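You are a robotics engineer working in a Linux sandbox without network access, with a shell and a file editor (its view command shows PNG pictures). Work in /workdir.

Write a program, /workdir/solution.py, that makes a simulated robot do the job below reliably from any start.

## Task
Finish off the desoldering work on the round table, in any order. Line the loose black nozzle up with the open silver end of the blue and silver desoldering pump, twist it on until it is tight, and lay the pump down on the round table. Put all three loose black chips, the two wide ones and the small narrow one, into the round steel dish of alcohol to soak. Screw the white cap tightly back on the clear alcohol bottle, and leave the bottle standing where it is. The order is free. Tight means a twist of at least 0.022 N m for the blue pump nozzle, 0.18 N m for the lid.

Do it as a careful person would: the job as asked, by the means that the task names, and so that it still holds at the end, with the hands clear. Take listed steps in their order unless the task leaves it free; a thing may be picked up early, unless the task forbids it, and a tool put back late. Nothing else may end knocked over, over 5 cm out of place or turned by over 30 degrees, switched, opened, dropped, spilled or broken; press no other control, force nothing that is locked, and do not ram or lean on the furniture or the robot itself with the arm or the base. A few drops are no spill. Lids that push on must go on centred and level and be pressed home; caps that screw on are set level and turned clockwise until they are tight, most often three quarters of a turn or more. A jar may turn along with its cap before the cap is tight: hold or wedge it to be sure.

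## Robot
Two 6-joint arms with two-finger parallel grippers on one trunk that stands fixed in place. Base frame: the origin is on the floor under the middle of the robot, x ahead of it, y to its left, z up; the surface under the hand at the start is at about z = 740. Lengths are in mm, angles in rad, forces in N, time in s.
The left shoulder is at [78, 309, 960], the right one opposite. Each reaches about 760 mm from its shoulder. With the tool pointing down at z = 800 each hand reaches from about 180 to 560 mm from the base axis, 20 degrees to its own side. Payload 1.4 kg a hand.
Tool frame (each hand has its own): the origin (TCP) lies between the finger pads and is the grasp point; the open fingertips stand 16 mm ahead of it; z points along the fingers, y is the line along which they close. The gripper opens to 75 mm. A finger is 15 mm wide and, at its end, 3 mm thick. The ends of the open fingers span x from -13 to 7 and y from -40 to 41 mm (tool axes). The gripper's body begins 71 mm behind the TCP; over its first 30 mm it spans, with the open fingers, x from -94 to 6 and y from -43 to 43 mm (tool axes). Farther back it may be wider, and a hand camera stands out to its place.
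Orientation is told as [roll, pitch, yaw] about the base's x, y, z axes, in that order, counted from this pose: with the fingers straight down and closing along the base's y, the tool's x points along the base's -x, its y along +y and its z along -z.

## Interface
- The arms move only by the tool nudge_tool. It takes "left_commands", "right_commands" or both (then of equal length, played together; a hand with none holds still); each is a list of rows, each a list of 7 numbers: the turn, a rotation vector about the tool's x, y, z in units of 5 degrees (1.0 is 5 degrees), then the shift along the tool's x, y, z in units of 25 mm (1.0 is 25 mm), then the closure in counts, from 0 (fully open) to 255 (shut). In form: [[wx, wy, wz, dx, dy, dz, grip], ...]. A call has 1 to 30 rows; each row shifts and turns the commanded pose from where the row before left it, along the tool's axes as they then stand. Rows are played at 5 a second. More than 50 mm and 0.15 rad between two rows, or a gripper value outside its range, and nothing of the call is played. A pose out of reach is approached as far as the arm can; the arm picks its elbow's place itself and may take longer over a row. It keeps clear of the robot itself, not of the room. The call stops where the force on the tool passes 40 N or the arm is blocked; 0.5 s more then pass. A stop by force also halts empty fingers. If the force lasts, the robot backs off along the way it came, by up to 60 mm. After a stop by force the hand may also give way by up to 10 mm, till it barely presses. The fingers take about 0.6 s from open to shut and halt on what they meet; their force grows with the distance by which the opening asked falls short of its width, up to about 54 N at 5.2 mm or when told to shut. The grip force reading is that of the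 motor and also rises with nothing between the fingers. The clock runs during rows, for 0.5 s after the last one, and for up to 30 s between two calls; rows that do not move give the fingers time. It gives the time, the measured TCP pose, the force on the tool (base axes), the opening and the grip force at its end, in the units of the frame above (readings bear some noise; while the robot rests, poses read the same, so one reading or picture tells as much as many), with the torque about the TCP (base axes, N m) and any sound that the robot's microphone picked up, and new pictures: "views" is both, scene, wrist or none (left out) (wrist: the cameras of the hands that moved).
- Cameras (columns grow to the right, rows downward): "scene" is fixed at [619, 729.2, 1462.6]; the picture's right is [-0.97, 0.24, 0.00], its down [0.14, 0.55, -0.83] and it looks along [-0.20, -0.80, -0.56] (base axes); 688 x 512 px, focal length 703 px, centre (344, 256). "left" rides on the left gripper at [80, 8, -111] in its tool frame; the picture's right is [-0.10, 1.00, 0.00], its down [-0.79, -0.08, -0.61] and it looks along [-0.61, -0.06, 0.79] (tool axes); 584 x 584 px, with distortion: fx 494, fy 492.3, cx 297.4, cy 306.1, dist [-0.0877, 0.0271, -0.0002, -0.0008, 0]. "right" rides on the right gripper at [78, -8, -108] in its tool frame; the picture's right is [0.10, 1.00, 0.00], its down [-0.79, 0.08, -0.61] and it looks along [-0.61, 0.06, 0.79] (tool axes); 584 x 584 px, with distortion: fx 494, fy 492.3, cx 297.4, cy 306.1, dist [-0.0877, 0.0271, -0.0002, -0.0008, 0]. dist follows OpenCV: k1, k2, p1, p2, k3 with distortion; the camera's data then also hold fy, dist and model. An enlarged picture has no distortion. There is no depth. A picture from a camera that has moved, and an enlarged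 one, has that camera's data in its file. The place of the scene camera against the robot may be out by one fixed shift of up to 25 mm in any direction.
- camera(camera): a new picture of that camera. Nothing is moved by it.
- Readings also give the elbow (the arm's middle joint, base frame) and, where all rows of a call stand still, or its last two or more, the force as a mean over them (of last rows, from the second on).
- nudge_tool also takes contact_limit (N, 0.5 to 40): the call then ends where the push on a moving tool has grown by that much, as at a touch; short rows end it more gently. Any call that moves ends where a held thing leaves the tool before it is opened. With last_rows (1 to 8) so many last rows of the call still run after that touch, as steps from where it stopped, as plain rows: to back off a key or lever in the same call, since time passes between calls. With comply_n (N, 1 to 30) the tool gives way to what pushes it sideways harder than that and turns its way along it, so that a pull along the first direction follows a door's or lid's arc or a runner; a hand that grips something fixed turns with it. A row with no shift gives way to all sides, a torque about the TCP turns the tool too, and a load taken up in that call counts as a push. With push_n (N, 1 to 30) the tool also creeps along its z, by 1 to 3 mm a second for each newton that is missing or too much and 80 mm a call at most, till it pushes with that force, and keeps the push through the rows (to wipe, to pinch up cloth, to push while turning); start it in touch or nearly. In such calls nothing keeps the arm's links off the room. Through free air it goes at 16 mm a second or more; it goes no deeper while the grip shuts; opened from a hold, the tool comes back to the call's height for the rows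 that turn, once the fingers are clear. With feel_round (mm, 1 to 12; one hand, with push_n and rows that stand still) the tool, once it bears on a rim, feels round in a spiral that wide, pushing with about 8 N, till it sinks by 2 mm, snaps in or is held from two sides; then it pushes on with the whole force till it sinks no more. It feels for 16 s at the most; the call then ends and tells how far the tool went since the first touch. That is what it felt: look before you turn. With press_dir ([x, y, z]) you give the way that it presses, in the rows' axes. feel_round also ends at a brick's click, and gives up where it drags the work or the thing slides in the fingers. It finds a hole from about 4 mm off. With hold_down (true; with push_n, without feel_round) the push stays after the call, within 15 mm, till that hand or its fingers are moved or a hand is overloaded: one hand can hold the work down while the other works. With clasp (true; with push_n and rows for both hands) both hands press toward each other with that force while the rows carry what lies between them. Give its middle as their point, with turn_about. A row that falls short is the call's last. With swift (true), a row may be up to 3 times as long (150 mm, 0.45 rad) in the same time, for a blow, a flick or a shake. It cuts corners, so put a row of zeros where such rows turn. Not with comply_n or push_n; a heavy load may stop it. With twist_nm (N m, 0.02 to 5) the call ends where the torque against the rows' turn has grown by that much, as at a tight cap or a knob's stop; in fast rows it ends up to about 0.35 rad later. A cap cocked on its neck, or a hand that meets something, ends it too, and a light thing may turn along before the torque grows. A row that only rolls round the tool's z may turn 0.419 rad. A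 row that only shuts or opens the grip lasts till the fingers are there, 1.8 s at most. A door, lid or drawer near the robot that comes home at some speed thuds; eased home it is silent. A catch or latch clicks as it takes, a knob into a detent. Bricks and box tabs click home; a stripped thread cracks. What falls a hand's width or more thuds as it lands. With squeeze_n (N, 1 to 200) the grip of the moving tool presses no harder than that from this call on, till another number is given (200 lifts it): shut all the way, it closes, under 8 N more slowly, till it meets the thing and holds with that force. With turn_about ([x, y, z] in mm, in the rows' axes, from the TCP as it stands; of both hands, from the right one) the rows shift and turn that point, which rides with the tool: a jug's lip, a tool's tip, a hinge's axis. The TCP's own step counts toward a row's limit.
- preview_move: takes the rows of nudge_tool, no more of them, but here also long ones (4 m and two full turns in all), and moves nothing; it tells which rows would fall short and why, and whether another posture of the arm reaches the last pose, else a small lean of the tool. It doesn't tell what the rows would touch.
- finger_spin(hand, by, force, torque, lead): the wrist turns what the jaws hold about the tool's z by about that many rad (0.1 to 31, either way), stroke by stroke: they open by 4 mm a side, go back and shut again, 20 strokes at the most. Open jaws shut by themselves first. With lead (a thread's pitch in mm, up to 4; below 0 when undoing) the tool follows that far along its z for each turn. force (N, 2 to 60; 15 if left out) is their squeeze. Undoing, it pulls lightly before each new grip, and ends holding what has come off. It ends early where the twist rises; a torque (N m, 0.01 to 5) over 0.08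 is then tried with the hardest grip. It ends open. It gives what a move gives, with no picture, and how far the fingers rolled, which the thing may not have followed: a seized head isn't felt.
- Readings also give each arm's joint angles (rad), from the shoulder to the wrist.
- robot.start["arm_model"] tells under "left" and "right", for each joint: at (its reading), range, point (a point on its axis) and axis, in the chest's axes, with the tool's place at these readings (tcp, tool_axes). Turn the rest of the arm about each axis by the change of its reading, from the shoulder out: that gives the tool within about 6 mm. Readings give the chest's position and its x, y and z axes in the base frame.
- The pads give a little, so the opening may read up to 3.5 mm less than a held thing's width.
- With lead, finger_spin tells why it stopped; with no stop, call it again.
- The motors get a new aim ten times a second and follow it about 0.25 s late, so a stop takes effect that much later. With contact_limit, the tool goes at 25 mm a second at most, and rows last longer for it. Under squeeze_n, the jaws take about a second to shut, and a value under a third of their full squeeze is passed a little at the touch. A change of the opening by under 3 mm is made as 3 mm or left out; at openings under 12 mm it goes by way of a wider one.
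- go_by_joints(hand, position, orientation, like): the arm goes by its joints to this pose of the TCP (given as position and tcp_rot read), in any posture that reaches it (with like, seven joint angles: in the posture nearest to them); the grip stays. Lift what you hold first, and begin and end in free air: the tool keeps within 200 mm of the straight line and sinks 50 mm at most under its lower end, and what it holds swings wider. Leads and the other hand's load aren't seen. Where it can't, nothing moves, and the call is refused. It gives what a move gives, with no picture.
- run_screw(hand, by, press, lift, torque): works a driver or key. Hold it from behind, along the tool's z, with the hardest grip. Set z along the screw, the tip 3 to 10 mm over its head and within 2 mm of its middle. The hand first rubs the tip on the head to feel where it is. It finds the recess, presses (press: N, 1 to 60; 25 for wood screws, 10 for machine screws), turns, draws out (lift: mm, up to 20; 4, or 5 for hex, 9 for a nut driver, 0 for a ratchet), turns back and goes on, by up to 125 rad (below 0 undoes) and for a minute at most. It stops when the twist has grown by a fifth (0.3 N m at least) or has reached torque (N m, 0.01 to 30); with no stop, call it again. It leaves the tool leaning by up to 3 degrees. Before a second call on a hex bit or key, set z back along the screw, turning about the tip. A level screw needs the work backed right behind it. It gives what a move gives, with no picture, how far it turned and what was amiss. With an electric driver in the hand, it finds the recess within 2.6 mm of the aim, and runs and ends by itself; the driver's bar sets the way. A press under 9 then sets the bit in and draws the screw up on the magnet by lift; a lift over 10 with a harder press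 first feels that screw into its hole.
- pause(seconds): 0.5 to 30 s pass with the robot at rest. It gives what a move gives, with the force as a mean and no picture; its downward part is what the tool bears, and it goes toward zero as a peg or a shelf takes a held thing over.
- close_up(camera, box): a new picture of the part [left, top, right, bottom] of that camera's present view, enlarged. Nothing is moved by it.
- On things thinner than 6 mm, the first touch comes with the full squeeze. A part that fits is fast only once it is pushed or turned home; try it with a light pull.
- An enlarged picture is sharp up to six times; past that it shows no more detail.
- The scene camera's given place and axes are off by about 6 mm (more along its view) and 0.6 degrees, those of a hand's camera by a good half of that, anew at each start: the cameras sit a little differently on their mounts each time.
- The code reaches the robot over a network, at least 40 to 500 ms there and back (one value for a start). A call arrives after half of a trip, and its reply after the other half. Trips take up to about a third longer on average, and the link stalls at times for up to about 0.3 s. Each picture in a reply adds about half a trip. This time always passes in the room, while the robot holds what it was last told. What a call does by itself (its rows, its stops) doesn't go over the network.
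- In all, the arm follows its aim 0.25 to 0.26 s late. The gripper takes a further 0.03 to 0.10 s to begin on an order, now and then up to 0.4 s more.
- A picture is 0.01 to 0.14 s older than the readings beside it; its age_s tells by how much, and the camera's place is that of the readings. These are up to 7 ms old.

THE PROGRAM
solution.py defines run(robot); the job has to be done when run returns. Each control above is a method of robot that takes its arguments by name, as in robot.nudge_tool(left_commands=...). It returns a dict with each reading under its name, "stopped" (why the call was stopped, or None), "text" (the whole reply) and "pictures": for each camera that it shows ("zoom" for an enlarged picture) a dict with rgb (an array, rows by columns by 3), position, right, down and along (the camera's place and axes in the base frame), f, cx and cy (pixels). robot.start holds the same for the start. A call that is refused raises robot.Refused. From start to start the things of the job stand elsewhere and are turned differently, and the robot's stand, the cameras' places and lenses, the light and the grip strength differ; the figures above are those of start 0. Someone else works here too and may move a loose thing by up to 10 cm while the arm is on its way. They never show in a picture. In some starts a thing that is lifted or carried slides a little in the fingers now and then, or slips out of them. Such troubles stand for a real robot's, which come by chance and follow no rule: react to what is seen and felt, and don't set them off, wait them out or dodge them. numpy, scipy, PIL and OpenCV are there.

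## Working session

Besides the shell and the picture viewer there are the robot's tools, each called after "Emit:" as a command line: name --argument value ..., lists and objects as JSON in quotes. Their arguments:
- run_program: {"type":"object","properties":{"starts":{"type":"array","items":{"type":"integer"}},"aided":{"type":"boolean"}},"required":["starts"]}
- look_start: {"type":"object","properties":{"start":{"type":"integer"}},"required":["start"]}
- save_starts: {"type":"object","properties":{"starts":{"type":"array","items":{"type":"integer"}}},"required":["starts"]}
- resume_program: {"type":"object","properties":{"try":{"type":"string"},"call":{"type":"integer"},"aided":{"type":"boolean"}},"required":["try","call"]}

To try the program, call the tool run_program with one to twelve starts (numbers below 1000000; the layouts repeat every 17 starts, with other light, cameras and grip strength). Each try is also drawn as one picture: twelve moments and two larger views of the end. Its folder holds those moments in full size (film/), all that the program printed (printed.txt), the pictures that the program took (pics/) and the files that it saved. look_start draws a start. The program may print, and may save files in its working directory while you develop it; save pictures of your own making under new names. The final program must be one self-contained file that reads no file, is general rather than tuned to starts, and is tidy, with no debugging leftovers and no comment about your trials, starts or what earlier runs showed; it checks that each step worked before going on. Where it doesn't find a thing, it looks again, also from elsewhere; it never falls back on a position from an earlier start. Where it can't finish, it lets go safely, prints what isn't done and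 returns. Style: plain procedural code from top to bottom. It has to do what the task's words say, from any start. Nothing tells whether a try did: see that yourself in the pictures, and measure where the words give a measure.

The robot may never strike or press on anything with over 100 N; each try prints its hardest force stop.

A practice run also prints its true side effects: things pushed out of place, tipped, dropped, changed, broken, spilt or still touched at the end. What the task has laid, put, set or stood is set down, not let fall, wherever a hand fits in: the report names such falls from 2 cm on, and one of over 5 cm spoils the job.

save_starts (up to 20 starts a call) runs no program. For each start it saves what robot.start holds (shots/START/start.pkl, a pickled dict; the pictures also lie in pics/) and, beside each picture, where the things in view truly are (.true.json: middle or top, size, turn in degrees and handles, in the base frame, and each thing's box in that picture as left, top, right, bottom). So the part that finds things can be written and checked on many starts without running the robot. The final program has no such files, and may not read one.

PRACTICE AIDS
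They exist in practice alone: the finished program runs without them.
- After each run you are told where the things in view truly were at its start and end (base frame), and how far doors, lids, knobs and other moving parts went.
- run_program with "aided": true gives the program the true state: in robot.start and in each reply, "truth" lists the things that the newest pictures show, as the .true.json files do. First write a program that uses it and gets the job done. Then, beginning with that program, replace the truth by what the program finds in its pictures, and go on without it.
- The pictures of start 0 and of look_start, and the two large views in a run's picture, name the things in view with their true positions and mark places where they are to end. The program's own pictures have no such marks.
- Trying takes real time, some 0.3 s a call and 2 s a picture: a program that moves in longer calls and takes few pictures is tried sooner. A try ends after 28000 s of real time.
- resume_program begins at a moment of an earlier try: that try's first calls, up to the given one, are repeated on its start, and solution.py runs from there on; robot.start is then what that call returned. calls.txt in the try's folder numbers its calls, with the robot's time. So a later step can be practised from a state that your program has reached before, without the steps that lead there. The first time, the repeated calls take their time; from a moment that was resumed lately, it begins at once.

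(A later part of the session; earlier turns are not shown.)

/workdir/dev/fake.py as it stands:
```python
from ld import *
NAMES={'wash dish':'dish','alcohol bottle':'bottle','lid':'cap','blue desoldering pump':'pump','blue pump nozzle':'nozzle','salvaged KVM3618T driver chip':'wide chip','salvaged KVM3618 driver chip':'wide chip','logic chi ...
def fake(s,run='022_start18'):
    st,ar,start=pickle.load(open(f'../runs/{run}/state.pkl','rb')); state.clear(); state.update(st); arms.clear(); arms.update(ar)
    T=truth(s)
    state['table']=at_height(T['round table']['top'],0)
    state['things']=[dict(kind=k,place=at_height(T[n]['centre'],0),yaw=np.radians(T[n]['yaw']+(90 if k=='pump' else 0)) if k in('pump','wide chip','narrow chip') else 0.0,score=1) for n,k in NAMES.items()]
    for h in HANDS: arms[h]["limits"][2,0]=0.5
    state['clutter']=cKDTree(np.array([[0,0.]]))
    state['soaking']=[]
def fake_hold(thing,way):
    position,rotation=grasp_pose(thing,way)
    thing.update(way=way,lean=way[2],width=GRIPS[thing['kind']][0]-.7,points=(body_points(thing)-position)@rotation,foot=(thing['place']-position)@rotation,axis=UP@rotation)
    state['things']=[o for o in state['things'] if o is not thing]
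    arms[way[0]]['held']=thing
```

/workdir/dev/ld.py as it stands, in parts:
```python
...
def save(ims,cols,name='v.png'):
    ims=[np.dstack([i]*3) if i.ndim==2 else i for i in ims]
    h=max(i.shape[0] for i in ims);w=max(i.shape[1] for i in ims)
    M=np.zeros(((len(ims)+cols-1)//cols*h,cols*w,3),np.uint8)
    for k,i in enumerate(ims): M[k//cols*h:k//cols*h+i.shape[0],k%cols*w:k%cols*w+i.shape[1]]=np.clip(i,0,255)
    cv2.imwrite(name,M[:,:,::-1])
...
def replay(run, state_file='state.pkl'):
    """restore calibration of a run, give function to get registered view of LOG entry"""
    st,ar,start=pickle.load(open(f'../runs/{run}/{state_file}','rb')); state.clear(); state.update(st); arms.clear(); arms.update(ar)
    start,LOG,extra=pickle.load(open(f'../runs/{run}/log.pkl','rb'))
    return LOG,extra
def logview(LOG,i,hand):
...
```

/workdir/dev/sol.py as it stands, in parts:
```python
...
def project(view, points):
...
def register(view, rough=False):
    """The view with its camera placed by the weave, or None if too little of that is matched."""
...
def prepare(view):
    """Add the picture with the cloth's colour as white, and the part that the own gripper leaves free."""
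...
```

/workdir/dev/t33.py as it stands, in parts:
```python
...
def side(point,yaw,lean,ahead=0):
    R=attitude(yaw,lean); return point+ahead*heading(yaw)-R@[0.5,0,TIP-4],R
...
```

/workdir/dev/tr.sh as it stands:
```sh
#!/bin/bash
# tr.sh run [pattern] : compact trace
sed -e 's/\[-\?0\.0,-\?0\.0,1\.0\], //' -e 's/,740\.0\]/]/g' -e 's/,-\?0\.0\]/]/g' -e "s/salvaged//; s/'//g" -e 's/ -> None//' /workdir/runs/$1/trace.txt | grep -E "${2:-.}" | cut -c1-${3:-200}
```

Emit:
run_program --starts '[56,43,44,46,47,48,49,36,52,55]' --aided true

```text
start 56: the program ran to its end; ended at 754 s after 352 calls; force stops 0; side effects: none; picture: runs/030_start56/film.png
truly, at the start (base frame, mm): alcohol bottle middle [449.0, 230.0, 806.0], turned -18.0 degrees; salvaged KVM3618T driver chip middle [506.0, -222.0, 742.0], turned -103.0 degrees; wash dish middle [437.0, -18.0, 763.0], turned -132.0 degrees; salvaged KVM3618 driver chip middle [470.0, -181.0, 742.0], turned 121.0 degrees; logic chip middle [476.0, -128.0, 743.0], turned 124.0 degrees; blue desoldering pump middle [384.0, 56.0, 750.0], turned -52.0 degrees; round table top [530.0, 36.0, 740.0], turned -45.0 degrees; blue pump nozzle middle [332.0, -49.0, 753.0], turned -45.0 degrees; blue pump release button middle [395.0, 65.0, 761.0], slid to -0.0 (shut 0.0, open 2.0); lid middle [290.0, 106.0, 748.0], turned -45.0 degrees; blue pump plunger middle [434.0, 95.0, 753.0], slid to -0.0 (shut 0.0, open 26.0); blue soldering iron middle [624.0, -161.0, 755.0], turned -97.0 degrees; white pocket screwdriver middle [650.0, -39.0, 746.0], turned 174.0 degrees
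truly, at the end (base frame, mm): alcohol bottle middle [451.0, 231.0, 806.0], turned -18.0 degrees; wash dish middle [437.0, -18.0, 763.0], turned -132.0 degrees; blue desoldering pump middle [384.0, 87.0, 750.0], turned -53.0 degrees; round table top [530.0, 36.0, 740.0], turned -45.0 degrees; lid middle [451.0, 231.0, 868.0], turned 68.0 degrees
truly, parts that move: blue pump release button slides from 0 (shut) to 2 (open) mm: -0 at the start, -0 to -0 on the way, -0 at the end; blue pump plunger slides from 0 (shut) to 26 (open) mm: -0 at the start, -0 to -0 on the way, -0 at the end; green pump plunger slides from 0 (shut) to 26 (open) mm: -0 at the start, -0 to -0 on the way, -0 at the end

start 43: the program ran to its end; ended at 657 s after 378 calls; force stops 0; side effects: none; picture: runs/030_start43/film.png
truly, at the start (base frame, mm): alcohol bottle middle [422.0, 192.0, 806.0], turned -84.0 degrees; salvaged KVM3618T driver chip middle [390.0, -37.0, 742.0], turned 1.0 degrees; wash dish middle [516.0, -64.0, 763.0], turned -45.0 degrees; salvaged KVM3618 driver chip middle [375.0, -107.0, 742.0], turned -79.0 degrees; logic chip middle [448.0, -23.0, 743.0], turned 6.0 degrees; blue desoldering pump middle [384.0, 56.0, 750.0], turned -52.0 degrees; round table top [530.0, 35.0, 740.0], turned -45.0 degrees; blue pump nozzle middle [332.0, -49.0, 753.0], turned -45.0 degrees; blue pump release button middle [395.0, 65.0, 761.0], slid to -0.0 (shut 0.0, open 2.0); lid middle [290.0, 106.0, 748.0], turned -45.0 degrees; blue pump plunger middle [434.0, 95.0, 753.0], slid to -0.0 (shut 0.0, open 26.0); blue soldering iron middle [624.0, -161.0, 755.0], turned -97.0 degrees
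truly, at the end (base frame, mm): alcohol bottle middle [422.0, 193.0, 806.0], turned -83.0 degrees; salvaged KVM3618T driver chip middle [506.0, -51.0, 746.0], turned -138.0 degrees; wash dish middle [516.0, -64.0, 763.0], turned -45.0 degrees; salvaged KVM3618 driver chip middle [526.0, -78.0, 746.0], turned 31.0 degrees; logic chip middle [540.0, -44.0, 748.0], turned -39.0 degrees; blue desoldering pump middle [385.0, 58.0, 750.0], turned -54.0 degrees; round table top [530.0, 35.0, 740.0], turned -45.0 degrees; lid middle [422.0, 193.0, 868.0], turned 37.0 degrees
truly, parts that move: blue pump release button slides from 0 (shut) to 2 (open) mm: -0 at the start, -0 to -0 on the way, -0 at the end; blue pump plunger slides from 0 (shut) to 26 (open) mm: -0 at the start, -0 to -0 on the way, -0 at the end

start 44: the program ran to its end; ended at 660 s after 426 calls; force stops 0; side effects: none; picture: runs/030_start44/film.png
truly, at the start (base frame, mm): alcohol bottle middle [464.0, 187.0, 806.0], turned 113.0 degrees; salvaged KVM3618T driver chip middle [459.0, -117.0, 742.0], turned 94.0 degrees; wash dish middle [542.0, -50.0, 763.0], turned 130.0 degrees; salvaged KVM3618 driver chip middle [511.0, -172.0, 742.0], turned 9.0 degrees; logic chip middle [476.0, -22.0, 743.0], turned 21.0 degrees; blue desoldering pump middle [454.0, 56.0, 750.0], turned -52.0 degrees; round table top [601.0, 36.0, 740.0], turned -45.0 degrees; blue pump nozzle middle [403.0, -49.0, 753.0], turned -45.0 degrees; lid middle [361.0, 106.0, 748.0], turned -45.0 degrees; blue pump release button middle [466.0, 65.0, 761.0], slid to -0.0 (shut 0.0, open 2.0); blue pump plunger middle [505.0, 95.0, 753.0], slid to -0.0 (shut 0.0, open 26.0)
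truly, at the end (base frame, mm): alcohol bottle middle [464.0, 186.0, 806.0], turned 112.0 degrees; wash dish middle [542.0, -50.0, 763.0], turned 130.0 degrees; salvaged KVM3618 driver chip middle [545.0, -33.0, 750.0], turned -13.0 degrees; logic chip middle [539.0, -55.0, 751.0], turned 12.0 degrees; blue desoldering pump middle [463.0, 54.0, 750.0], turned -51.0 degrees; round table top [601.0, 36.0, 740.0], turned -45.0 degrees; lid middle [464.0, 186.0, 868.0], turned 24.0 degrees
truly, parts that move: blue pump release button slides from 0 (shut) to 2 (open) mm: -0 at the start, -0 to -0 on the way, -0 at the end; blue pump plunger slides from 0 (shut) to 26 (open) mm: -0 at the start, -0 to -0 on the way, -0 at the end; green pump plunger slides from 0 (shut) to 26 (open) mm: -0 at the start, -0 to -0 on the way, -0 at the end

start 46: the program ran to its end; ended at 629 s after 349 calls; force stops 0; side effects: none; picture: runs/030_start46/film.png
truly, at the start (base frame, mm): alcohol bottle middle [473.0, 158.0, 806.0], turned -89.0 degrees; salvaged KVM3618T driver chip middle [423.0, -198.0, 742.0], turned -39.0 degrees; wash dish middle [490.0, -101.0, 763.0], turned 24.0 degrees; salvaged KVM3618 driver chip middle [452.0, -245.0, 742.0], turned -88.0 degrees; logic chip middle [385.0, -138.0, 743.0], turned 55.0 degrees; blue desoldering pump middle [384.0, -14.0, 750.0], turned -52.0 degrees; round table top [530.0, -35.0, 740.0], turned -45.0 degrees; blue pump nozzle middle [332.0, -120.0, 753.0], turned -45.0 degrees; blue pump release button middle [395.0, -5.0, 761.0], slid to -0.0 (shut 0.0, open 2.0); lid middle [290.0, 35.0, 748.0], turned -45.0 degrees; blue pump plunger middle [434.0, 24.0, 753.0], slid to -0.0 (shut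 0.0, open 26.0)
truly, at the end (base frame, mm): alcohol bottle middle [472.0, 154.0, 806.0], turned -90.0 degrees; salvaged KVM3618T driver chip middle [487.0, -84.0, 749.0], turned -175.0 degrees; wash dish middle [490.0, -101.0, 763.0], turned 24.0 degrees; logic chip middle [511.0, -115.0, 747.0], turned -119.0 degrees; blue desoldering pump middle [385.0, -14.0, 750.0], turned -52.0 degrees; round table top [530.0, -35.0, 740.0], turned -45.0 degrees
truly, parts that move: blue pump release button slides from 0 (shut) to 2 (open) mm: -0 at the start, -0 to -0 on the way, -0 at the end; blue pump plunger slides from 0 (shut) to 26 (open) mm: -0 at the start, -0 to -0 on the way, -0 at the end; green pump plunger slides from 0 (shut) to 26 (open) mm: -0 at the start, -0 to -0 on the way, -0 at the end

start 47: the program ran to its end; ended at 1763 s after 850 calls; force stops 0; side effects: pump/cap tipped; picture: runs/030_start47/film.png
truly, at the start (base frame, mm): alcohol bottle middle [496.0, 276.0, 806.0], turned 62.0 degrees; salvaged KVM3618T driver chip middle [509.0, 40.0, 742.0], turned -158.0 degrees; wash dish middle [552.0, -28.0, 763.0], turned -45.0 degrees; salvaged KVM3618 driver chip middle [502.0, -129.0, 742.0], turned 48.0 degrees; logic chip middle [512.0, -86.0, 743.0], turned -45.0 degrees; blue desoldering pump middle [419.0, 92.0, 750.0], turned -52.0 degrees; round table top [566.0, 71.0, 740.0], turned -45.0 degrees; blue pump nozzle middle [368.0, -14.0, 753.0], turned -45.0 degrees; lid middle [325.0, 141.0, 748.0], turned -45.0 degrees; blue pump release button middle [430.0, 100.0, 761.0], slid to -0.0 (shut 0.0, open 2.0); blue pump plunger middle [469.0, 130.0, 753.0], slid to -0.0 (shut 0.0, open 26.0)
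truly, at the end (base frame, mm): alcohol bottle middle [495.0, 275.0, 806.0], turned 61.0 degrees; wash dish middle [552.0, -28.0, 763.0], turned -45.0 degrees; salvaged KVM3618 driver chip middle [553.0, -38.0, 751.0], turned 25.0 degrees; logic chip middle [512.0, -86.0, 743.0], turned -45.0 degrees; blue desoldering pump middle [426.0, 95.0, 750.0], turned -56.0 degrees; round table top [566.0, 71.0, 740.0], turned -45.0 degrees; lid middle [495.0, 275.0, 868.0], turned 3.0 degrees
truly, parts that move: blue pump release button slides from 0 (shut) to 2 (open) mm: -0 at the start, -0 to -0 on the way, -0 at the end; blue pump plunger slides from 0 (shut) to 26 (open) mm: -0 at the start, -0 to -0 on the way, -0 at the end; green pump plunger slides from 0 (shut) to 26 (open) mm: -0 at the start, -0 to -0 on the way, -0 at the end
Could not screw the nozzle on the pump: the nozzle slipped out of the right hand.
Could not put a wide chip into the dish: the fingers missed the wide chip.
Could not put the narrow chip into the dish: the narrow chip is not where it was.
Could not screw the nozzle on the pump: the pump's mouth was not found.
Could not put the narrow chip into the dish: the narrow chip is not where it was.
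Could not screw the nozzle on the pump: the pump's mouth was not found.
Could not put the narrow chip into the dish: the narrow chip is not where it was.
Could not screw the nozzle on the pump: the pump's mouth was not found.
Could not put the narrow chip into the dish: the narrow chip is not where it was.
Could not screw the nozzle on the pump: the pump's mouth was not found.
Could not put the narrow chip into the dish: the narrow chip is not where it was.
Could not screw the nozzle on the pump: the pump's mouth was not found.
Could not put the narrow chip into the dish: the narrow chip is not where it was.
Not done: screw the nozzle on the pump.
Not done: put the narrow chip into the dish.

start 48: the program ran to its end; ended at 608 s after 311 calls; force stops 0; side effects: none; picture: runs/030_start48/film.png
truly, at the start (base frame, mm): alcohol bottle middle [359.0, 146.0, 806.0], turned 79.0 degrees; salvaged KVM3618T driver chip middle [448.0, -232.0, 742.0], turned 119.0 degrees; wash dish middle [481.0, -99.0, 763.0], turned -45.0 degrees; salvaged KVM3618 driver chip middle [365.0, -86.0, 742.0], turned 135.0 degrees; logic chip middle [417.0, -20.0, 743.0], turned -144.0 degrees; blue desoldering pump middle [348.0, 21.0, 750.0], turned -52.0 degrees; round table top [495.0, 0.0, 740.0], turned -45.0 degrees; blue pump release button middle [360.0, 30.0, 761.0], slid to -0.0 (shut 0.0, open 2.0); lid middle [255.0, 71.0, 748.0], turned -45.0 degrees; blue pump plunger middle [399.0, 60.0, 753.0], slid to -0.0 (shut 0.0, open 26.0); blue pump nozzle middle [297.0, -85.0, 753.0], turned -45.0 degrees; newspaper middle [586.0, 100.0, 744.0], its own corners [[427.0, 76.0, 740.0], [454.0, 46.0, 740.0], [652.0, 227.0, 740.0], [626.0, 256.0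, 740.0]], 57% lying open; blue soldering iron middle [588.0, -197.0, 755.0], turned -97.0 degrees; white pocket screwdriver middle [615.0, -74.0, 746.0], turned 174.0 degrees
truly, at the end (base frame, mm): alcohol bottle middle [361.0, 145.0, 806.0], turned 78.0 degrees; wash dish middle [481.0, -99.0, 763.0], turned -45.0 degrees; salvaged KVM3618 driver chip middle [493.0, -104.0, 746.0], turned 71.0 degrees; logic chip middle [469.0, -121.0, 747.0], turned 171.0 degrees; blue desoldering pump middle [349.0, 24.0, 750.0], turned -52.0 degrees; round table top [495.0, 0.0, 740.0], turned -45.0 degrees; lid middle [361.0, 145.0, 868.0], turned 42.0 degrees
truly, parts that move: blue pump release button slides from 0 (shut) to 2 (open) mm: -0 at the start, -0 to -0 on the way, -0 at the end; blue pump plunger slides from 0 (shut) to 26 (open) mm: -0 at the start, -0 to -0 on the way, -0 at the end; green pump plunger slides from 0 (shut) to 26 (open) mm: -0 at the start, -0 to -0 on the way, -0 at the end

start 49: the program ran to its end; ended at 567 s after 325 calls; force stops 0; side effects: none; picture: runs/030_start49/film.png
truly, at the start (base frame, mm): alcohol bottle middle [429.0, 79.0, 806.0], turned -91.0 degrees; salvaged KVM3618T driver chip middle [509.0, -164.0, 742.0], turned 127.0 degrees; wash dish middle [574.0, -100.0, 763.0], turned -127.0 degrees; salvaged KVM3618 driver chip middle [554.0, -282.0, 742.0], turned -151.0 degrees; logic chip middle [485.0, -115.0, 743.0], turned 151.0 degrees; blue desoldering pump middle [454.0, -14.0, 750.0], turned -52.0 degrees; round table top [601.0, -35.0, 740.0], turned -45.0 degrees; blue pump nozzle middle [403.0, -120.0, 753.0], turned -45.0 degrees; lid middle [361.0, 35.0, 748.0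], turned -45.0 degrees; blue pump plunger middle [505.0, 24.0, 753.0], slid to -0.0 (shut 0.0, open 26.0)
truly, at the end (base frame, mm): alcohol bottle middle [426.0, 79.0, 806.0], turned -99.0 degrees; salvaged KVM3618T driver chip middle [577.0, -84.0, 750.0], turned -179.0 degrees; wash dish middle [574.0, -100.0, 763.0], turned -127.0 degrees; logic chip middle [562.0, -112.0, 750.0], turned 158.0 degrees; blue desoldering pump middle [455.0, -16.0, 750.0], turned -50.0 degrees; round table top [601.0, -35.0, 740.0], turned -45.0 degrees
truly, parts that move: blue pump plunger slides from 0 (shut) to 26 (open) mm: -0 at the start, -0 to -0 on the way, -0 at the end; blue pump release button slides from 0 (shut) to 2 (open) mm: -0 at the start, -0 to -0 on the way, -0 at the end; green pump plunger slides from 0 (shut) to 26 (open) mm: -0 at the start, -0 to -0 on the way, -0 at the end

start 36: the program ran to its end; ended at 787 s after 371 calls; force stops 0; side effects: none; picture: runs/030_start36/film.png
truly, at the start (base frame, mm): alcohol bottle middle [402.0, 195.0, 806.0], turned 1.0 degrees; salvaged KVM3618T driver chip middle [372.0, -81.0, 742.0], turned 101.0 degrees; wash dish middle [481.0, -99.0, 763.0], turned -45.0 degrees; salvaged KVM3618 driver chip middle [408.0, -202.0, 742.0], turned -112.0 degrees; logic chip middle [383.0, -3.0, 743.0], turned -127.0 degrees; blue desoldering pump middle [348.0, 21.0, 750.0], turned -52.0 degrees; round table top [495.0, 0.0, 740.0], turned -45.0 degrees; blue pump nozzle middle [297.0, -85.0, 753.0], turned -45.0 degrees; blue pump release button middle [360.0, 30.0, 761.0], slid to -0.0 (shut 0.0, open 2.0); lid middle [255.0, 71.0, 748.0], turned -45.0 degrees; blue pump plunger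 middle [399.0, 60.0, 753.0], slid to -0.0 (shut 0.0, open 26.0); blue soldering iron middle [588.0, -197.0, 755.0], turned -97.0 degrees; white pocket screwdriver middle [615.0, -74.0, 746.0], turned 174.0 degrees; newspaper middle [586.0, 100.0, 744.0], its own corners [[427.0, 76.0, 740.0], [454.0, 46.0, 740.0], [652.0, 227.0, 740.0], [626.0, 256.0, 740.0]], 57% lying open
truly, at the end (base frame, mm): alcohol bottle middle [404.0, 196.0, 806.0], turned -2.0 degrees; wash dish middle [481.0, -99.0, 763.0], turned -45.0 degrees; salvaged KVM3618 driver chip middle [479.0, -81.0, 750.0], turned -173.0 degrees; logic chip middle [463.0, -92.0, 747.0], turned -114.0 degrees; blue desoldering pump middle [350.0, 23.0, 750.0], turned -53.0 degrees; round table top [495.0, 0.0, 740.0], turned -45.0 degrees; lid middle [404.0, 196.0, 868.0], turned 24.0 degrees
truly, parts that move: blue pump release button slides from 0 (shut) to 2 (open) mm: -0 at the start, -0 to -0 on the way, -0 at the end; blue pump plunger slides from 0 (shut) to 26 (open) mm: -0 at the start, -0 to -0 on the way, -0 at the end; green pump plunger slides from 0 (shut) to 26 (open) mm: -0 at the start, -0 to -0 on the way, -0 at the end
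Could not put a wide chip into the dish: the wide chip slipped out of the right hand.

start 52: the program ran to its end; ended at 694 s after 373 calls; force stops 0; side effects: none; picture: runs/030_start52/film.png
truly, at the start (base frame, mm): alcohol bottle middle [423.0, 144.0, 806.0], turned -93.0 degrees; salvaged KVM3618T driver chip middle [436.0, -72.0, 742.0], turned 137.0 degrees; wash dish middle [523.0, -94.0, 763.0], turned 147.0 degrees; salvaged KVM3618 driver chip middle [546.0, -265.0, 742.0], turned 69.0 degrees; logic chip middle [513.0, -216.0, 743.0], turned -60.0 degrees; blue desoldering pump middle [419.0, 21.0, 750.0], turned -52.0 degrees; round table top [566.0, 0.0, 740.0], turned -45.0 degrees; lid middle [325.0, 71.0, 748.0], turned -45.0 degrees; blue pump nozzle middle [368.0, -85.0, 753.0], turned -45.0 degrees; blue pump release button middle [430.0, 30.0, 761.0], slid to -0.0 (shut 0.0, open 2.0); blue pump plunger middle [469.0, 60.0, 753.0], slid to -0.0 (shut 0.0, open 26.0); blue soldering iron middle [659.0, -197.0, 755.0], turned -97.0 degrees; newspaper middle [657.0, 100.0, 744.0], its own corners [[498.0, 76.0, 740.0], [524.0, 46.0, 740.0], [722.0, 227.0, 740.0], [697.0, 256.0, 740.0]], 57% lying open; white pocket screwdriver middle [686.0, -75.0, 746.0], turned 174.0 degrees
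truly, at the end (base frame, mm): alcohol bottle middle [422.0, 139.0, 806.0], turned -91.0 degrees; wash dish middle [523.0, -94.0, 763.0], turned 147.0 degrees; blue desoldering pump middle [417.0, 22.0, 750.0], turned -53.0 degrees; round table top [566.0, 0.0, 740.0], turned -45.0 degrees
truly, parts that move: blue pump release button slides from 0 (shut) to 2 (open) mm: -0 at the start, -0 to -0 on the way, -0 at the end; blue pump plunger slides from 0 (shut) to 26 (open) mm: -0 at the start, -0 to -0 on the way, -0 at the end; green pump plunger slides from 0 (shut) to 26 (open) mm: -0 at the start, -0 to -0 on the way, -0 at the end
Could not put the narrow chip into the dish: the fingers missed the narrow chip.

start 55: the program ran to its end; ended at 571 s after 340 calls; force stops 0; side effects: none; picture: runs/030_start55/film.png
truly, at the start (base frame, mm): alcohol bottle middle [402.0, 99.0, 806.0], turned 107.0 degrees; salvaged KVM3618T driver chip middle [404.0, -201.0, 742.0], turned 105.0 degrees; wash dish middle [462.0, -148.0, 763.0], turned 52.0 degrees; salvaged KVM3618 driver chip middle [492.0, -262.0, 742.0], turned -46.0 degrees; logic chip middle [431.0, -86.0, 743.0], turned 40.0 degrees; blue desoldering pump middle [384.0, -14.0, 750.0], turned -52.0 degrees; round table top [530.0, -35.0, 740.0], turned -45.0 degrees; lid middle [290.0, 35.0, 748.0], turned -45.0 degrees; blue pump nozzle middle [332.0, -120.0, 753.0], turned -45.0 degrees; blue pump release button middle [395.0, -6.0, 761.0], slid to -0.0 (shut 0.0, open 2.0); blue pump plunger middle [434.0, 24.0, 753.0], slid to -0.0 (shut 0.0, open 26.0); blue soldering iron middle [624.0, -232.0, 755.0], turned -97.0 degrees; newspaper middle [621.0, 65.0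, 744.0], its own corners [[462.0, 41.0, 740.0], [489.0, 11.0, 740.0], [687.0, 191.0, 740.0], [661.0, 221.0, 740.0]], 57% lying open; white pocket screwdriver middle [650.0, -110.0, 746.0], turned 174.0 degrees
truly, at the end (base frame, mm): alcohol bottle middle [401.0, 97.0, 806.0], turned 109.0 degrees; salvaged KVM3618T driver chip middle [454.0, -130.0, 746.0], turned 29.0 degrees; wash dish middle [462.0, -148.0, 763.0], turned 52.0 degrees; logic chip middle [437.0, -156.0, 747.0], turned -74.0 degrees; blue desoldering pump middle [387.0, -18.0, 750.0], turned -51.0 degrees; round table top [530.0, -35.0, 740.0], turned -45.0 degrees
truly, parts that move: blue pump release button slides from 0 (shut) to 2 (open) mm: -0 at the start, -0 to -0 on the way, -0 at the end; blue pump plunger slides from 0 (shut) to 26 (open) mm: -0 at the start, -0 to -0 on the way, -0 at the end
```

```bash
cd /workdir/dev; ./tr.sh 030_start47 '' 210 | grep -v stroke_range | awk -F'[[ ]' '$2>=140 && $2<=400' | cut -c1-190 | head -75
```

```text
[140 229.7] best_way (pump, [412.8,91.8], 0.63, 0.73) ... -> [left, 3.14, 0.0] 
[140 229.7] plan_meeting left right -> [[420.0,-80.0,946.0], 0.3] 
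[140 229.7] best_way (nozzle, [360.9,-15.0], 0.0, 0.96) ... -> [right, 0.79, 0.19] 
[144 238.7] fit_round -> [[360.8,-14.8], 0.96] (near, 9.84, 0) d=[-0.19,0.12]
[149 242.7] fit_round -> [[360.8,-14.8], 0.97] (near, 9.84, 0) d=[0.09,0.08]
[151 245.3] touch right None from [1.1,-0.1,2.6] miss [0.1,1.7,1.3] foot None F [-2.2, -1.5, 2.3]
[153 248.7] pick_up (nozzle, [360.8,-14.8], 0.0, 0.96) [right, 0.79, 0.19] w=19.1 foot=[3.3,-0.0,18.9]
[155 255.4] wait_aside [602.8,-151.9,832.2]
[160 266.8] refine_flat -> (pump, [408.9,88.8], 0.63, 0.43) d=[-3.9,-3.0] dyaw=0.00
[165 271.9] touch left None from [-0.5,-0.3,2.4] miss [-0.8,1.1,-0.3] foot None F [-2.6, 1.9, 1.3]
[167 274.6] pick_up (pump, [412.8,91.8], 0.63, 0.73) [left, 3.14, 0.0] w=18.3 foot=[28.9,-0.1,18.1]
[173 295.6] STOP stopped in row 11 (right hand): the held thing left the tool; the commanded pose is now th
[173 295.6] SOUND heard: thud
[183 321.3] touch left pump from [-0.1,-0.5,9.0] miss [0.1,0.7,2.2] foot [413.3,92.8,739.1] F [-0.4, 0.1, 3.0]
[185 323.9] set_down left 
[213 384.4] find -> (dish, [544.2,-30.3], 0.0, 0.71) 
[213 384.4] find -> (bottle, [489.4,272.9], 0.0, 0.48) 
[213 384.4] find -> (pump, [412.2,91.0], 0.63, 0.73) 
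[213 384.4] find -> (nozzle, [608.4,-151.7], 0.0, 0.63) 
[213 384.4] find -> (wide chip, [503.3,35.5], 3.52, 0.92) 
[213 384.4] find -> (wide chip, [491.4,-128.8], 0.83, 0.89) 
[213 384.4] find -> (narrow chip, [503.9,-87.6], 2.36, 0.81) 
[213 384.4] best_way (wide chip, [503.3,35.5], 3.52, 0.92) ... -> [left, 1.57, 0.55] 
[217 409.2] refine_flat -> (wide chip, [503.6,34.5], 3.52, 0.74) d=[0.3,-1.0] dyaw=0.00
[226 417.7] touch left None from [-0.9,-1.0,2.6] miss [2.3,-0.1,0.7] foot None F [-0.9, -0.1, 2.0]
[228 421.1] pick_up (wide chip, [503.3,35.5], 3.52, 0.92) [left, 1.57, 0.55] w=30.0 foot=[5.2,0.0,16.6]
[228 421.1] plan_release -> [[553.6,-33.8,771.4], M, M] 
[232 427.8] find -> (dish, [543.4,-30.1], 0.0, 0.67) 
[241 436.7] touch left wide chip from [0.1,1.4,15.8] miss [-0.7,-1.7,-0.1] foot [556.0,-36.6,758.4] F [2.4, -1.7, 2.9]
[242 437.9] touch left wide chip from [-0.7,-1.7,4.9] miss [2.4,-0.1,1.4] foot [559.3,-35.1,754.9] F [-2.8, 2.4, 2.1]
[245 440.9] find -> (dish, [543.3,-30.4], 0.0, 0.7) 
[246 444.3] check_left_in_dish [(ver chip, [564.0, -34.0, 746.0], -108.0, 0), (ash dish, [552.0, -28.0, 763.0], -45.0, 0), (ver chip, [502.0, -129.0, 742.0], 48.0, 0), (gic chip, [512.0, -86
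[249 453.3] best_way (wide chip, [491.4,-128.8], 0.83, 0.89) ... -> [right, -1.82, 0.25] 
[252 459.5] refine_flat -> (wide chip, [491.5,-128.9], 0.83, 0.71) d=[0.15,-0.05] dyaw=0.00
[259 466.2] touch right None from [0.6,0.2,3.0] miss [0.47,-0.66,0.78] foot None F [-5.1, -0.4, 1.2]
[260 469.4] pick_up RAISED Trouble(the fingers missed the wide chip)
[288 527.5] find -> (dish, [544.2,-30.3], 0.0, 0.73) 
[288 527.5] find -> (bottle, [489.4,273.0], 0.0, 0.49) 
[288 527.5] find -> (pump, [412.2,91.0], 0.63, 0.72) 
[288 527.5] find -> (nozzle, [608.5,-151.9], 0.0, 0.64) 
[288 527.5] find -> (wide chip, [451.4,-67.5], 0.75, 0.84) 
[288 527.5] find -> (narrow chip, [503.9,-87.6], 2.36, 0.81) 
[288 527.5] best_way (narrow chip, [503.9,-87.6], 2.36, 0.81) ... -> [right, -1.57, 0.7] 
[291 547.7] refine_flat -> (narrow chip, [498.0,-92.9], 2.4, 0.65) d=[-5.9,-5.3] dyaw=0.04
[291 547.7] pick_up RAISED Trouble(the narrow chip is not where it was)
[317 604.4] find -> (dish, [544.2,-30.3], 0.0, 0.72) 
[317 604.4] find -> (bottle, [489.4,273.0], 0.0, 0.49) 
[317 604.4] find -> (pump, [412.2,91.0], 0.63, 0.73) 
[317 604.4] find -> (nozzle, [608.5,-151.8], 0.0, 0.64) 
[317 604.4] find -> (wide chip, [451.4,-67.6], 0.75, 0.84) 
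[317 604.4] find -> (narrow chip, [503.9,-87.7], 2.36, 0.79) 
[317 604.4] best_way (pump, [412.2,91.0], 0.63, 0.73) ... -> [left, 3.14, 0.0] 
[317 604.4] plan_meeting left right -> [[440.0,-80.0,946.0], 0.3] 
[322 630.7] refine_flat -> (pump, [408.2,88.9], 0.63, 0.42) d=[-4.1,-2.0] dyaw=0.00
[327 636.0] touch left None from [-0.4,-0.4,3.0] miss [1.2,-0.3,0.7] foot None F [-1.6, 0.0, 1.6]
[329 638.8] pick_up (pump, [412.2,91.0], 0.63, 0.73) [left, 3.14, 0.0] w=18.3 foot=[27.5,-0.0,17.2]
[349 679.0] fit_round -> [[440.8,-81.6,938.5], [0.01,0.01,1.0], 0.44] (near, 9.84, 0) d=[-0.3,0.1,-1.5]
[360 710.9] touch left pump from [-0.3,1.7,8.0] miss [0.1,-1.3,1.9] foot [411.6,89.0,739.8] F [0.0, 0.7, 4.1]
[362 713.5] set_down left 
[389 772.2] find -> (dish, [544.2,-30.3], 0.0, 0.72) 
[389 772.2] find -> (bottle, [489.5,273.0], 0.0, 0.48) 
[389 772.2] find -> (pump, [412.8,90.8], 0.63, 0.72) 
[389 772.2] find -> (nozzle, [608.5,-151.9], 0.0, 0.64) 
[389 772.2] find -> (wide chip, [451.5,-67.5], 0.79, 0.84) 
[389 772.2] find -> (narrow chip, [503.8,-87.6], 2.36, 0.82) 
[389 772.2] best_way (wide chip, [451.5,-67.5], 0.79, 0.84) ... -> [left, -1.57, 0.55] 
[393 794.5] refine_flat -> (wide chip, [451.4,-67.4], 0.75, 0.67) d=[-0.14,0.07] dyaw=-0.04
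```

View /workdir/runs/030_start47/film.png

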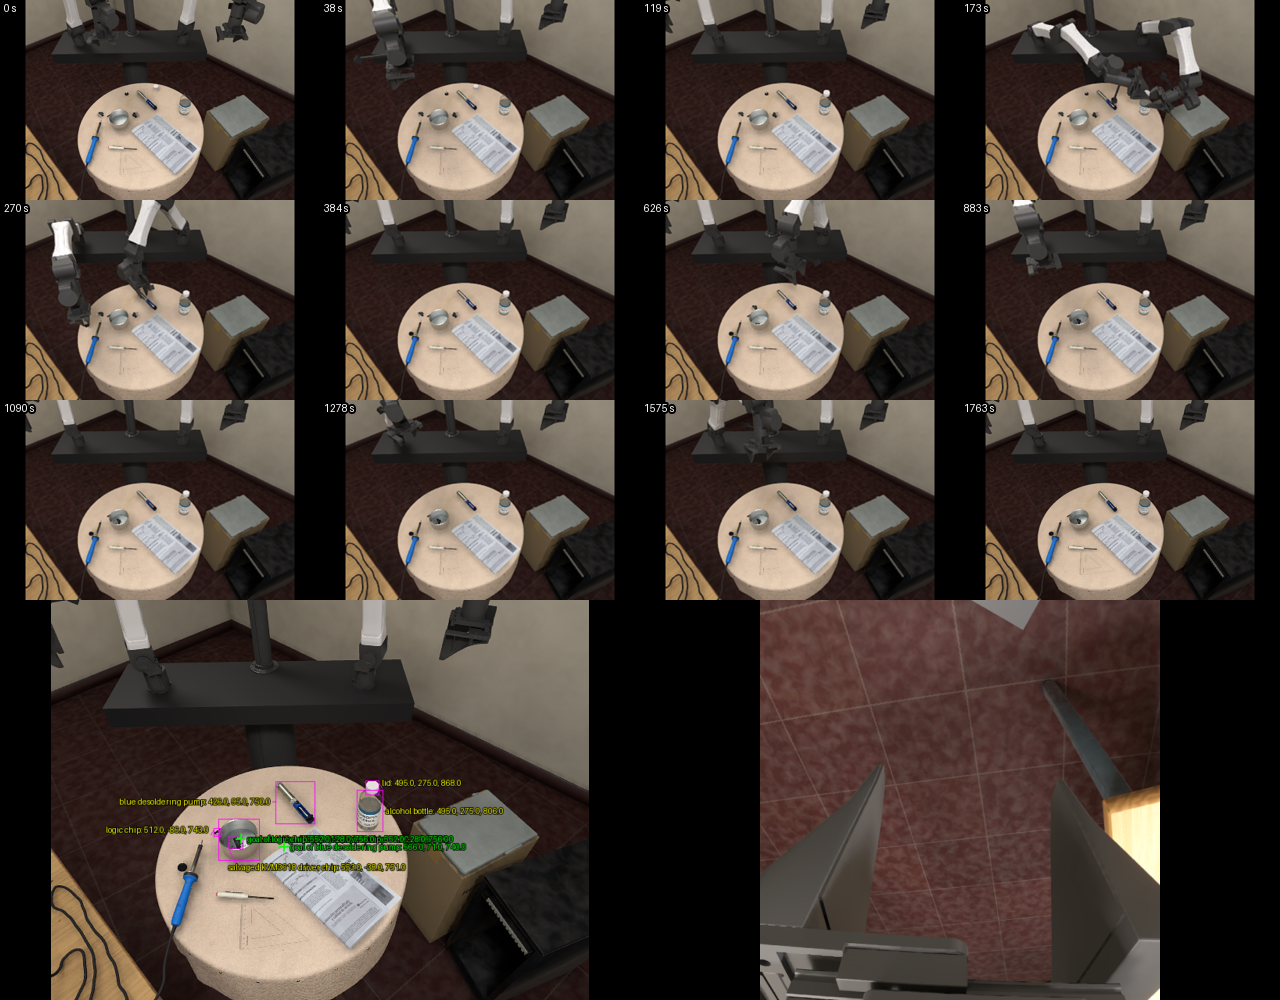

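```bash
cd /workdir/dev; cat > t64.py <<'E'
from ld import *
LOG,F=replay('030_start47')
ims=[]
for i in (290,):
    v=logview(LOG,i,'right'); w=register(v) or v; w=prepare(w)
    im=w['rgb'].copy(); im[w['free']<.5]//=2
    for p,c in (((503.9,-87.6,744),(255,0,0)),((498,-92.9,744),(0,255,0))):
        cv2.circle(im,tuple(project(w,np.array(p)).astype(int)),3,c,-1)
    ims.append(im); print(w['C']-v['C'], 'points' in w)
LOG,F=replay('030_start52')
print([ (i,e[1].get('camera')) for i,e in enumerate(LOG) if e[3] and 290<i<330])
save(ims,2)
E
python3 t64.py; ./tr.sh 030_start52 'narrow|RAISED' | cut -c1-170 | head -20;  ./tr.sh 030_start36 'chip|RAISED|STOP.*left the|SOUND' | grep -v check_left | cut -c1-170 | head -20
```

```text
[ 1.74 -1.79  1.29] True
[(298, 'right'), (305, 'right'), (309, 'right'), (318, 'left'), (320, 'left'), (322, 'left'), (324, 'left'), (326, 'left'), (329, 'right')]
[27 55.8] find -> (narrow chip, [524.7,-210.9], 2.09, 0.93) 
[303 556.5] best_way (narrow chip, [524.7,-210.9], 2.09, 0.93) ... -> [right, -1.57, 0.25] 
[306 562.9] refine_flat -> (narrow chip, [525.8,-210.7], 2.09, 0.86) d=[1.1,0.2] dyaw=0.00
[313 572.9] pick_up RAISED Trouble(the fingers missed the narrow chip)
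[341 632.9] find -> (narrow chip, [579.8,-227.1], 2.32, 0.94) 
[341 632.9] best_way (narrow chip, [579.8,-227.1], 2.32, 0.94) ... -> [right, -1.57, 0.25] 
[344 649.3] refine_flat -> (narrow chip, [580.5,-226.4], 2.32, 0.89) d=[0.73,0.71] dyaw=0.00
[356 663.9] pick_up (narrow chip, [579.8,-227.1], 2.32, 0.94) [right, -1.57, 0.25] w=18.6 foot=[3.5,0.0,18.0]
[365 677.3] touch right narrow chip from [-0.2,-1.1,16.3] miss [-1.1,1.0,-0.7] foot [525.3,-88.0,754.4] F [-4.5, -1.6, 2.6]
[366 678.6] touch right narrow chip from [-1.1,1.0,4.3] miss [-0.9,-1.2,-0.1] foot [525.3,-90.2,750.0] F [-4.5, -0.8, 0.5]
[27 61.2] find -> (wide chip, [361.6,-74.1], 1.79, 0.88) 
[27 61.2] find -> (wide chip, [406.3,-193.2], 4.33, 0.86) 
[27 61.2] find -> (narrow chip, [373.6,3.9], 0.93, 0.93) 
[252 534.4] best_way (wide chip, [361.6,-74.1], 1.79, 0.88) ... -> [right, -1.57, 0.25] 
[255 541.1] refine_flat -> (wide chip, [361.8,-74.1], 1.79, 0.83) d=[0.16,0.07] dyaw=0.00
[263 554.2] pick_up (wide chip, [361.6,-74.1], 1.79, 0.88) [right, -1.57, 0.25] w=30.1 foot=[3.4,0.0,17.5]
[273 574.1] touch right wide chip from [-0.3,-0.8,15.2] miss [-1.2,-0.1,0.2] foot [483.8,-108.7,760.7] F [0.3, 0.0, 1.9]
[274 575.6] touch right wide chip from [-1.2,-0.1,5.2] miss [-0.06,-0.8,0.38] foot [485.0,-109.4,755.9] F [-4.1, -1.5, 0.7]
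[281 593.9] best_way (wide chip, [406.3,-193.2], 4.33, 0.86) ... -> [right, 1.57, 0.25] 
[284 599.7] refine_flat -> (wide chip, [406.8,-193.2], 4.37, 0.79) d=[0.43,0.07] dyaw=0.04
[291 611.0] pick_up (wide chip, [406.3,-193.2], 4.33, 0.86) [right, 1.57, 0.25] w=30.1 foot=[2.1,0.0,16.4]
[292 615.6] STOP stopped in row 4 (right hand): the held thing left the tool; the commanded pose is now the
[317 676.6] find -> (wide chip, [406.7,-189.5], 4.27, 0.89) 
[317 676.6] find -> (narrow chip, [373.8,3.9], 0.97, 0.92) 
[317 676.6] best_way (narrow chip, [373.8,3.9], 0.97, 0.92) ... -> [right, -1.57, 0.0] 
[320 692.6] refine_flat -> (narrow chip, [374.1,3.9], 0.93, 0.9) d=[0.3,0.06] dyaw=-0.04
[328 705.0] pick_up (narrow chip, [373.8,3.9], 0.97, 0.92) [right, -1.57, 0.0] w=18.6 foot=[1.4,0.0,15.9]
[335 717.0] touch right narrow chip from [-0.2,0.4,15.6] miss [0.6,-0.2,2.2] foot [455.6,-81.2,752.7] F [4.2, 2.1, 0.8]
[336 718.7] touch right narrow chip from [0.6,-0.2,7.2] miss [0.4,1.3,0.7] foot [455.4,-79.7,746.2] F [-5.5, -2.2, 0.8]
[343 734.8] best_way (wide chip, [406.7,-189.5], 4.27, 0.89) ... -> [right, 1.57, 0.25] 
```

View /workdir/dev/v.png

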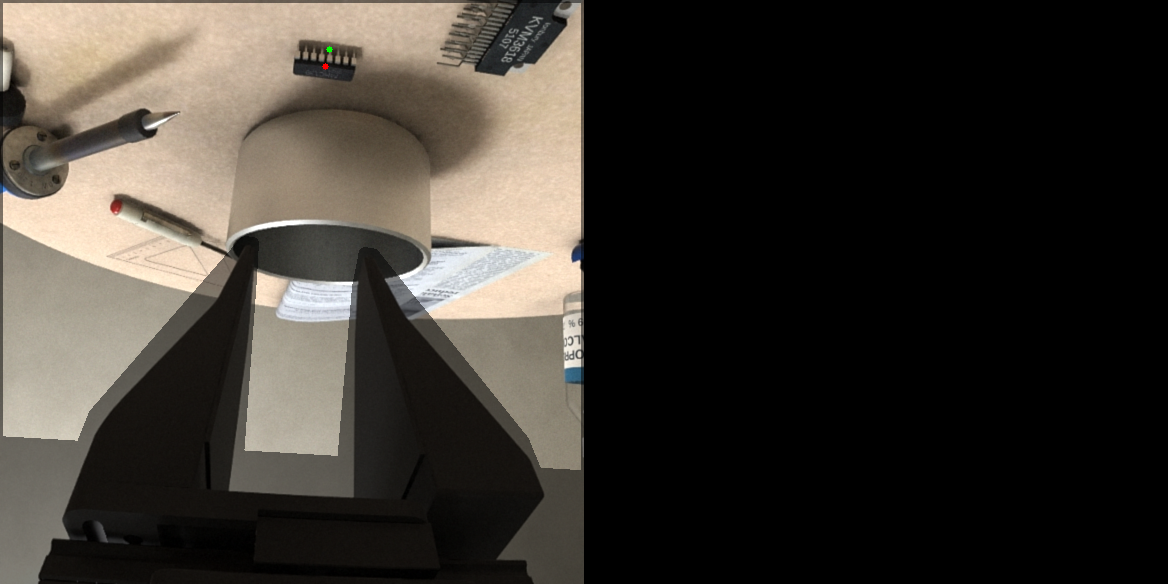

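```bash
cd /workdir/dev
cat mkset.py; cat t57.py; ls set | tr '\n' ' '
```

```text
from ld import *
os.makedirs('set',exist_ok=True)
for d in sorted(glob.glob('../runs/02[1-9]_*')+glob.glob('../runs/0[3-9]*')):
    run=os.path.basename(d); s=int(run.split('start')[1])
    if os.path.exists(f'set/{run}.pkl') or not os.path.exists(d+'/state.pkl') or not os.path.exists(d+'/log.pkl'): continue
    LOG,F=replay(run); P=[p for p in pictures(LOG) if p[0]<30 and p[2]]
    sc=[p for p in P if p[2]=='scene']
    if len(sc)<3: continue
    hv=[p for p in P if p[2]!='scene'][:10]
    views=[logview(LOG,i,'scene') for i,_,_ in sc[1:3]]
    for i,_,h in hv:
        v=logview(LOG,i,h)
        if v['width']>70:
            r=register(v)
            if r: views.append(r)
    pickle.dump((s,{k:v for k,v in state.items() if k not in('robot','readings')},dict(arms),views),open(f'set/{run}.pkl','wb')); print(run,len(views))
from fake import *
import sol
def report(name,s,views):
    state['sought']=list(KINDS); t0=time.time(); find_all(views); T=truth(s); o=[]
    tt=[(k,np.array(T[n]['centre'][:2]),np.radians(T[n]['yaw']+(90 if k=='pump' else 0))) for n,k in NAMES.items()]
    A=[];B=[];Y=[]
    for t in state['things']:
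        k,p,y=min((e for e in tt if e[0]==t['kind']),key=lambda e:norm(e[1]-t['place'][:2])); A.append(t['place'][:2]); B.append(p); Y.append(y)
    A=np.array(A);B=np.array(B); M=np.c_[A,np.ones(len(A))]; sh=np.median(B-A,0)
    for t,a,b,y in zip(state['things'],A,B,Y):
        per=np.pi if t['kind']=='narrow chip' else 2*np.pi
        e=np.degrees((t['yaw']-y+per/2)%per-per/2) if t['kind'] in TURNS and t['kind']!='nozzle' else 0
        o.append(f"{t['kind'][:2]} {t['score']:.2f} {norm(a+sh-b):.0f}/{e:.0f}"+('!!' if abs(e)>8 or norm(a+sh-b)>9 else ''))
    print(name,len(state['things']),' | '.join(o),f'{time.time()-t0:.0f}s',flush=True)
jobs=[('s',n) for n in SETS]+[('c',s) for s in STARTS]
if len(sys.argv)>2: jobs=[j for j in jobs if any(a in str(j[1]) for a in sys.argv[2:] if j[0]=='s') or str(j[1]) in sys.argv[2:]]
for k,n in jobs[int(sys.argv[1])::2]:
    if k=='s': s,views=loadset(n)
    else: a,b=loadp(n); s,views=n,a+b
    report(n,s,views)
021_start17.pkl 021_start25.pkl 021_start30.pkl 022_start18.pkl 022_start25.pkl 022_start30.pkl 022_start31.pkl 024_start19.pkl 024_start20.pkl 024_start21.pkl 024_start25.pkl 024_start27.pkl 024_start30.pkl 025_start28.pkl 025_start33.pkl 025_start34.pkl 025_start35.pkl 025_start38.pkl 025_start41.pkl 
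```

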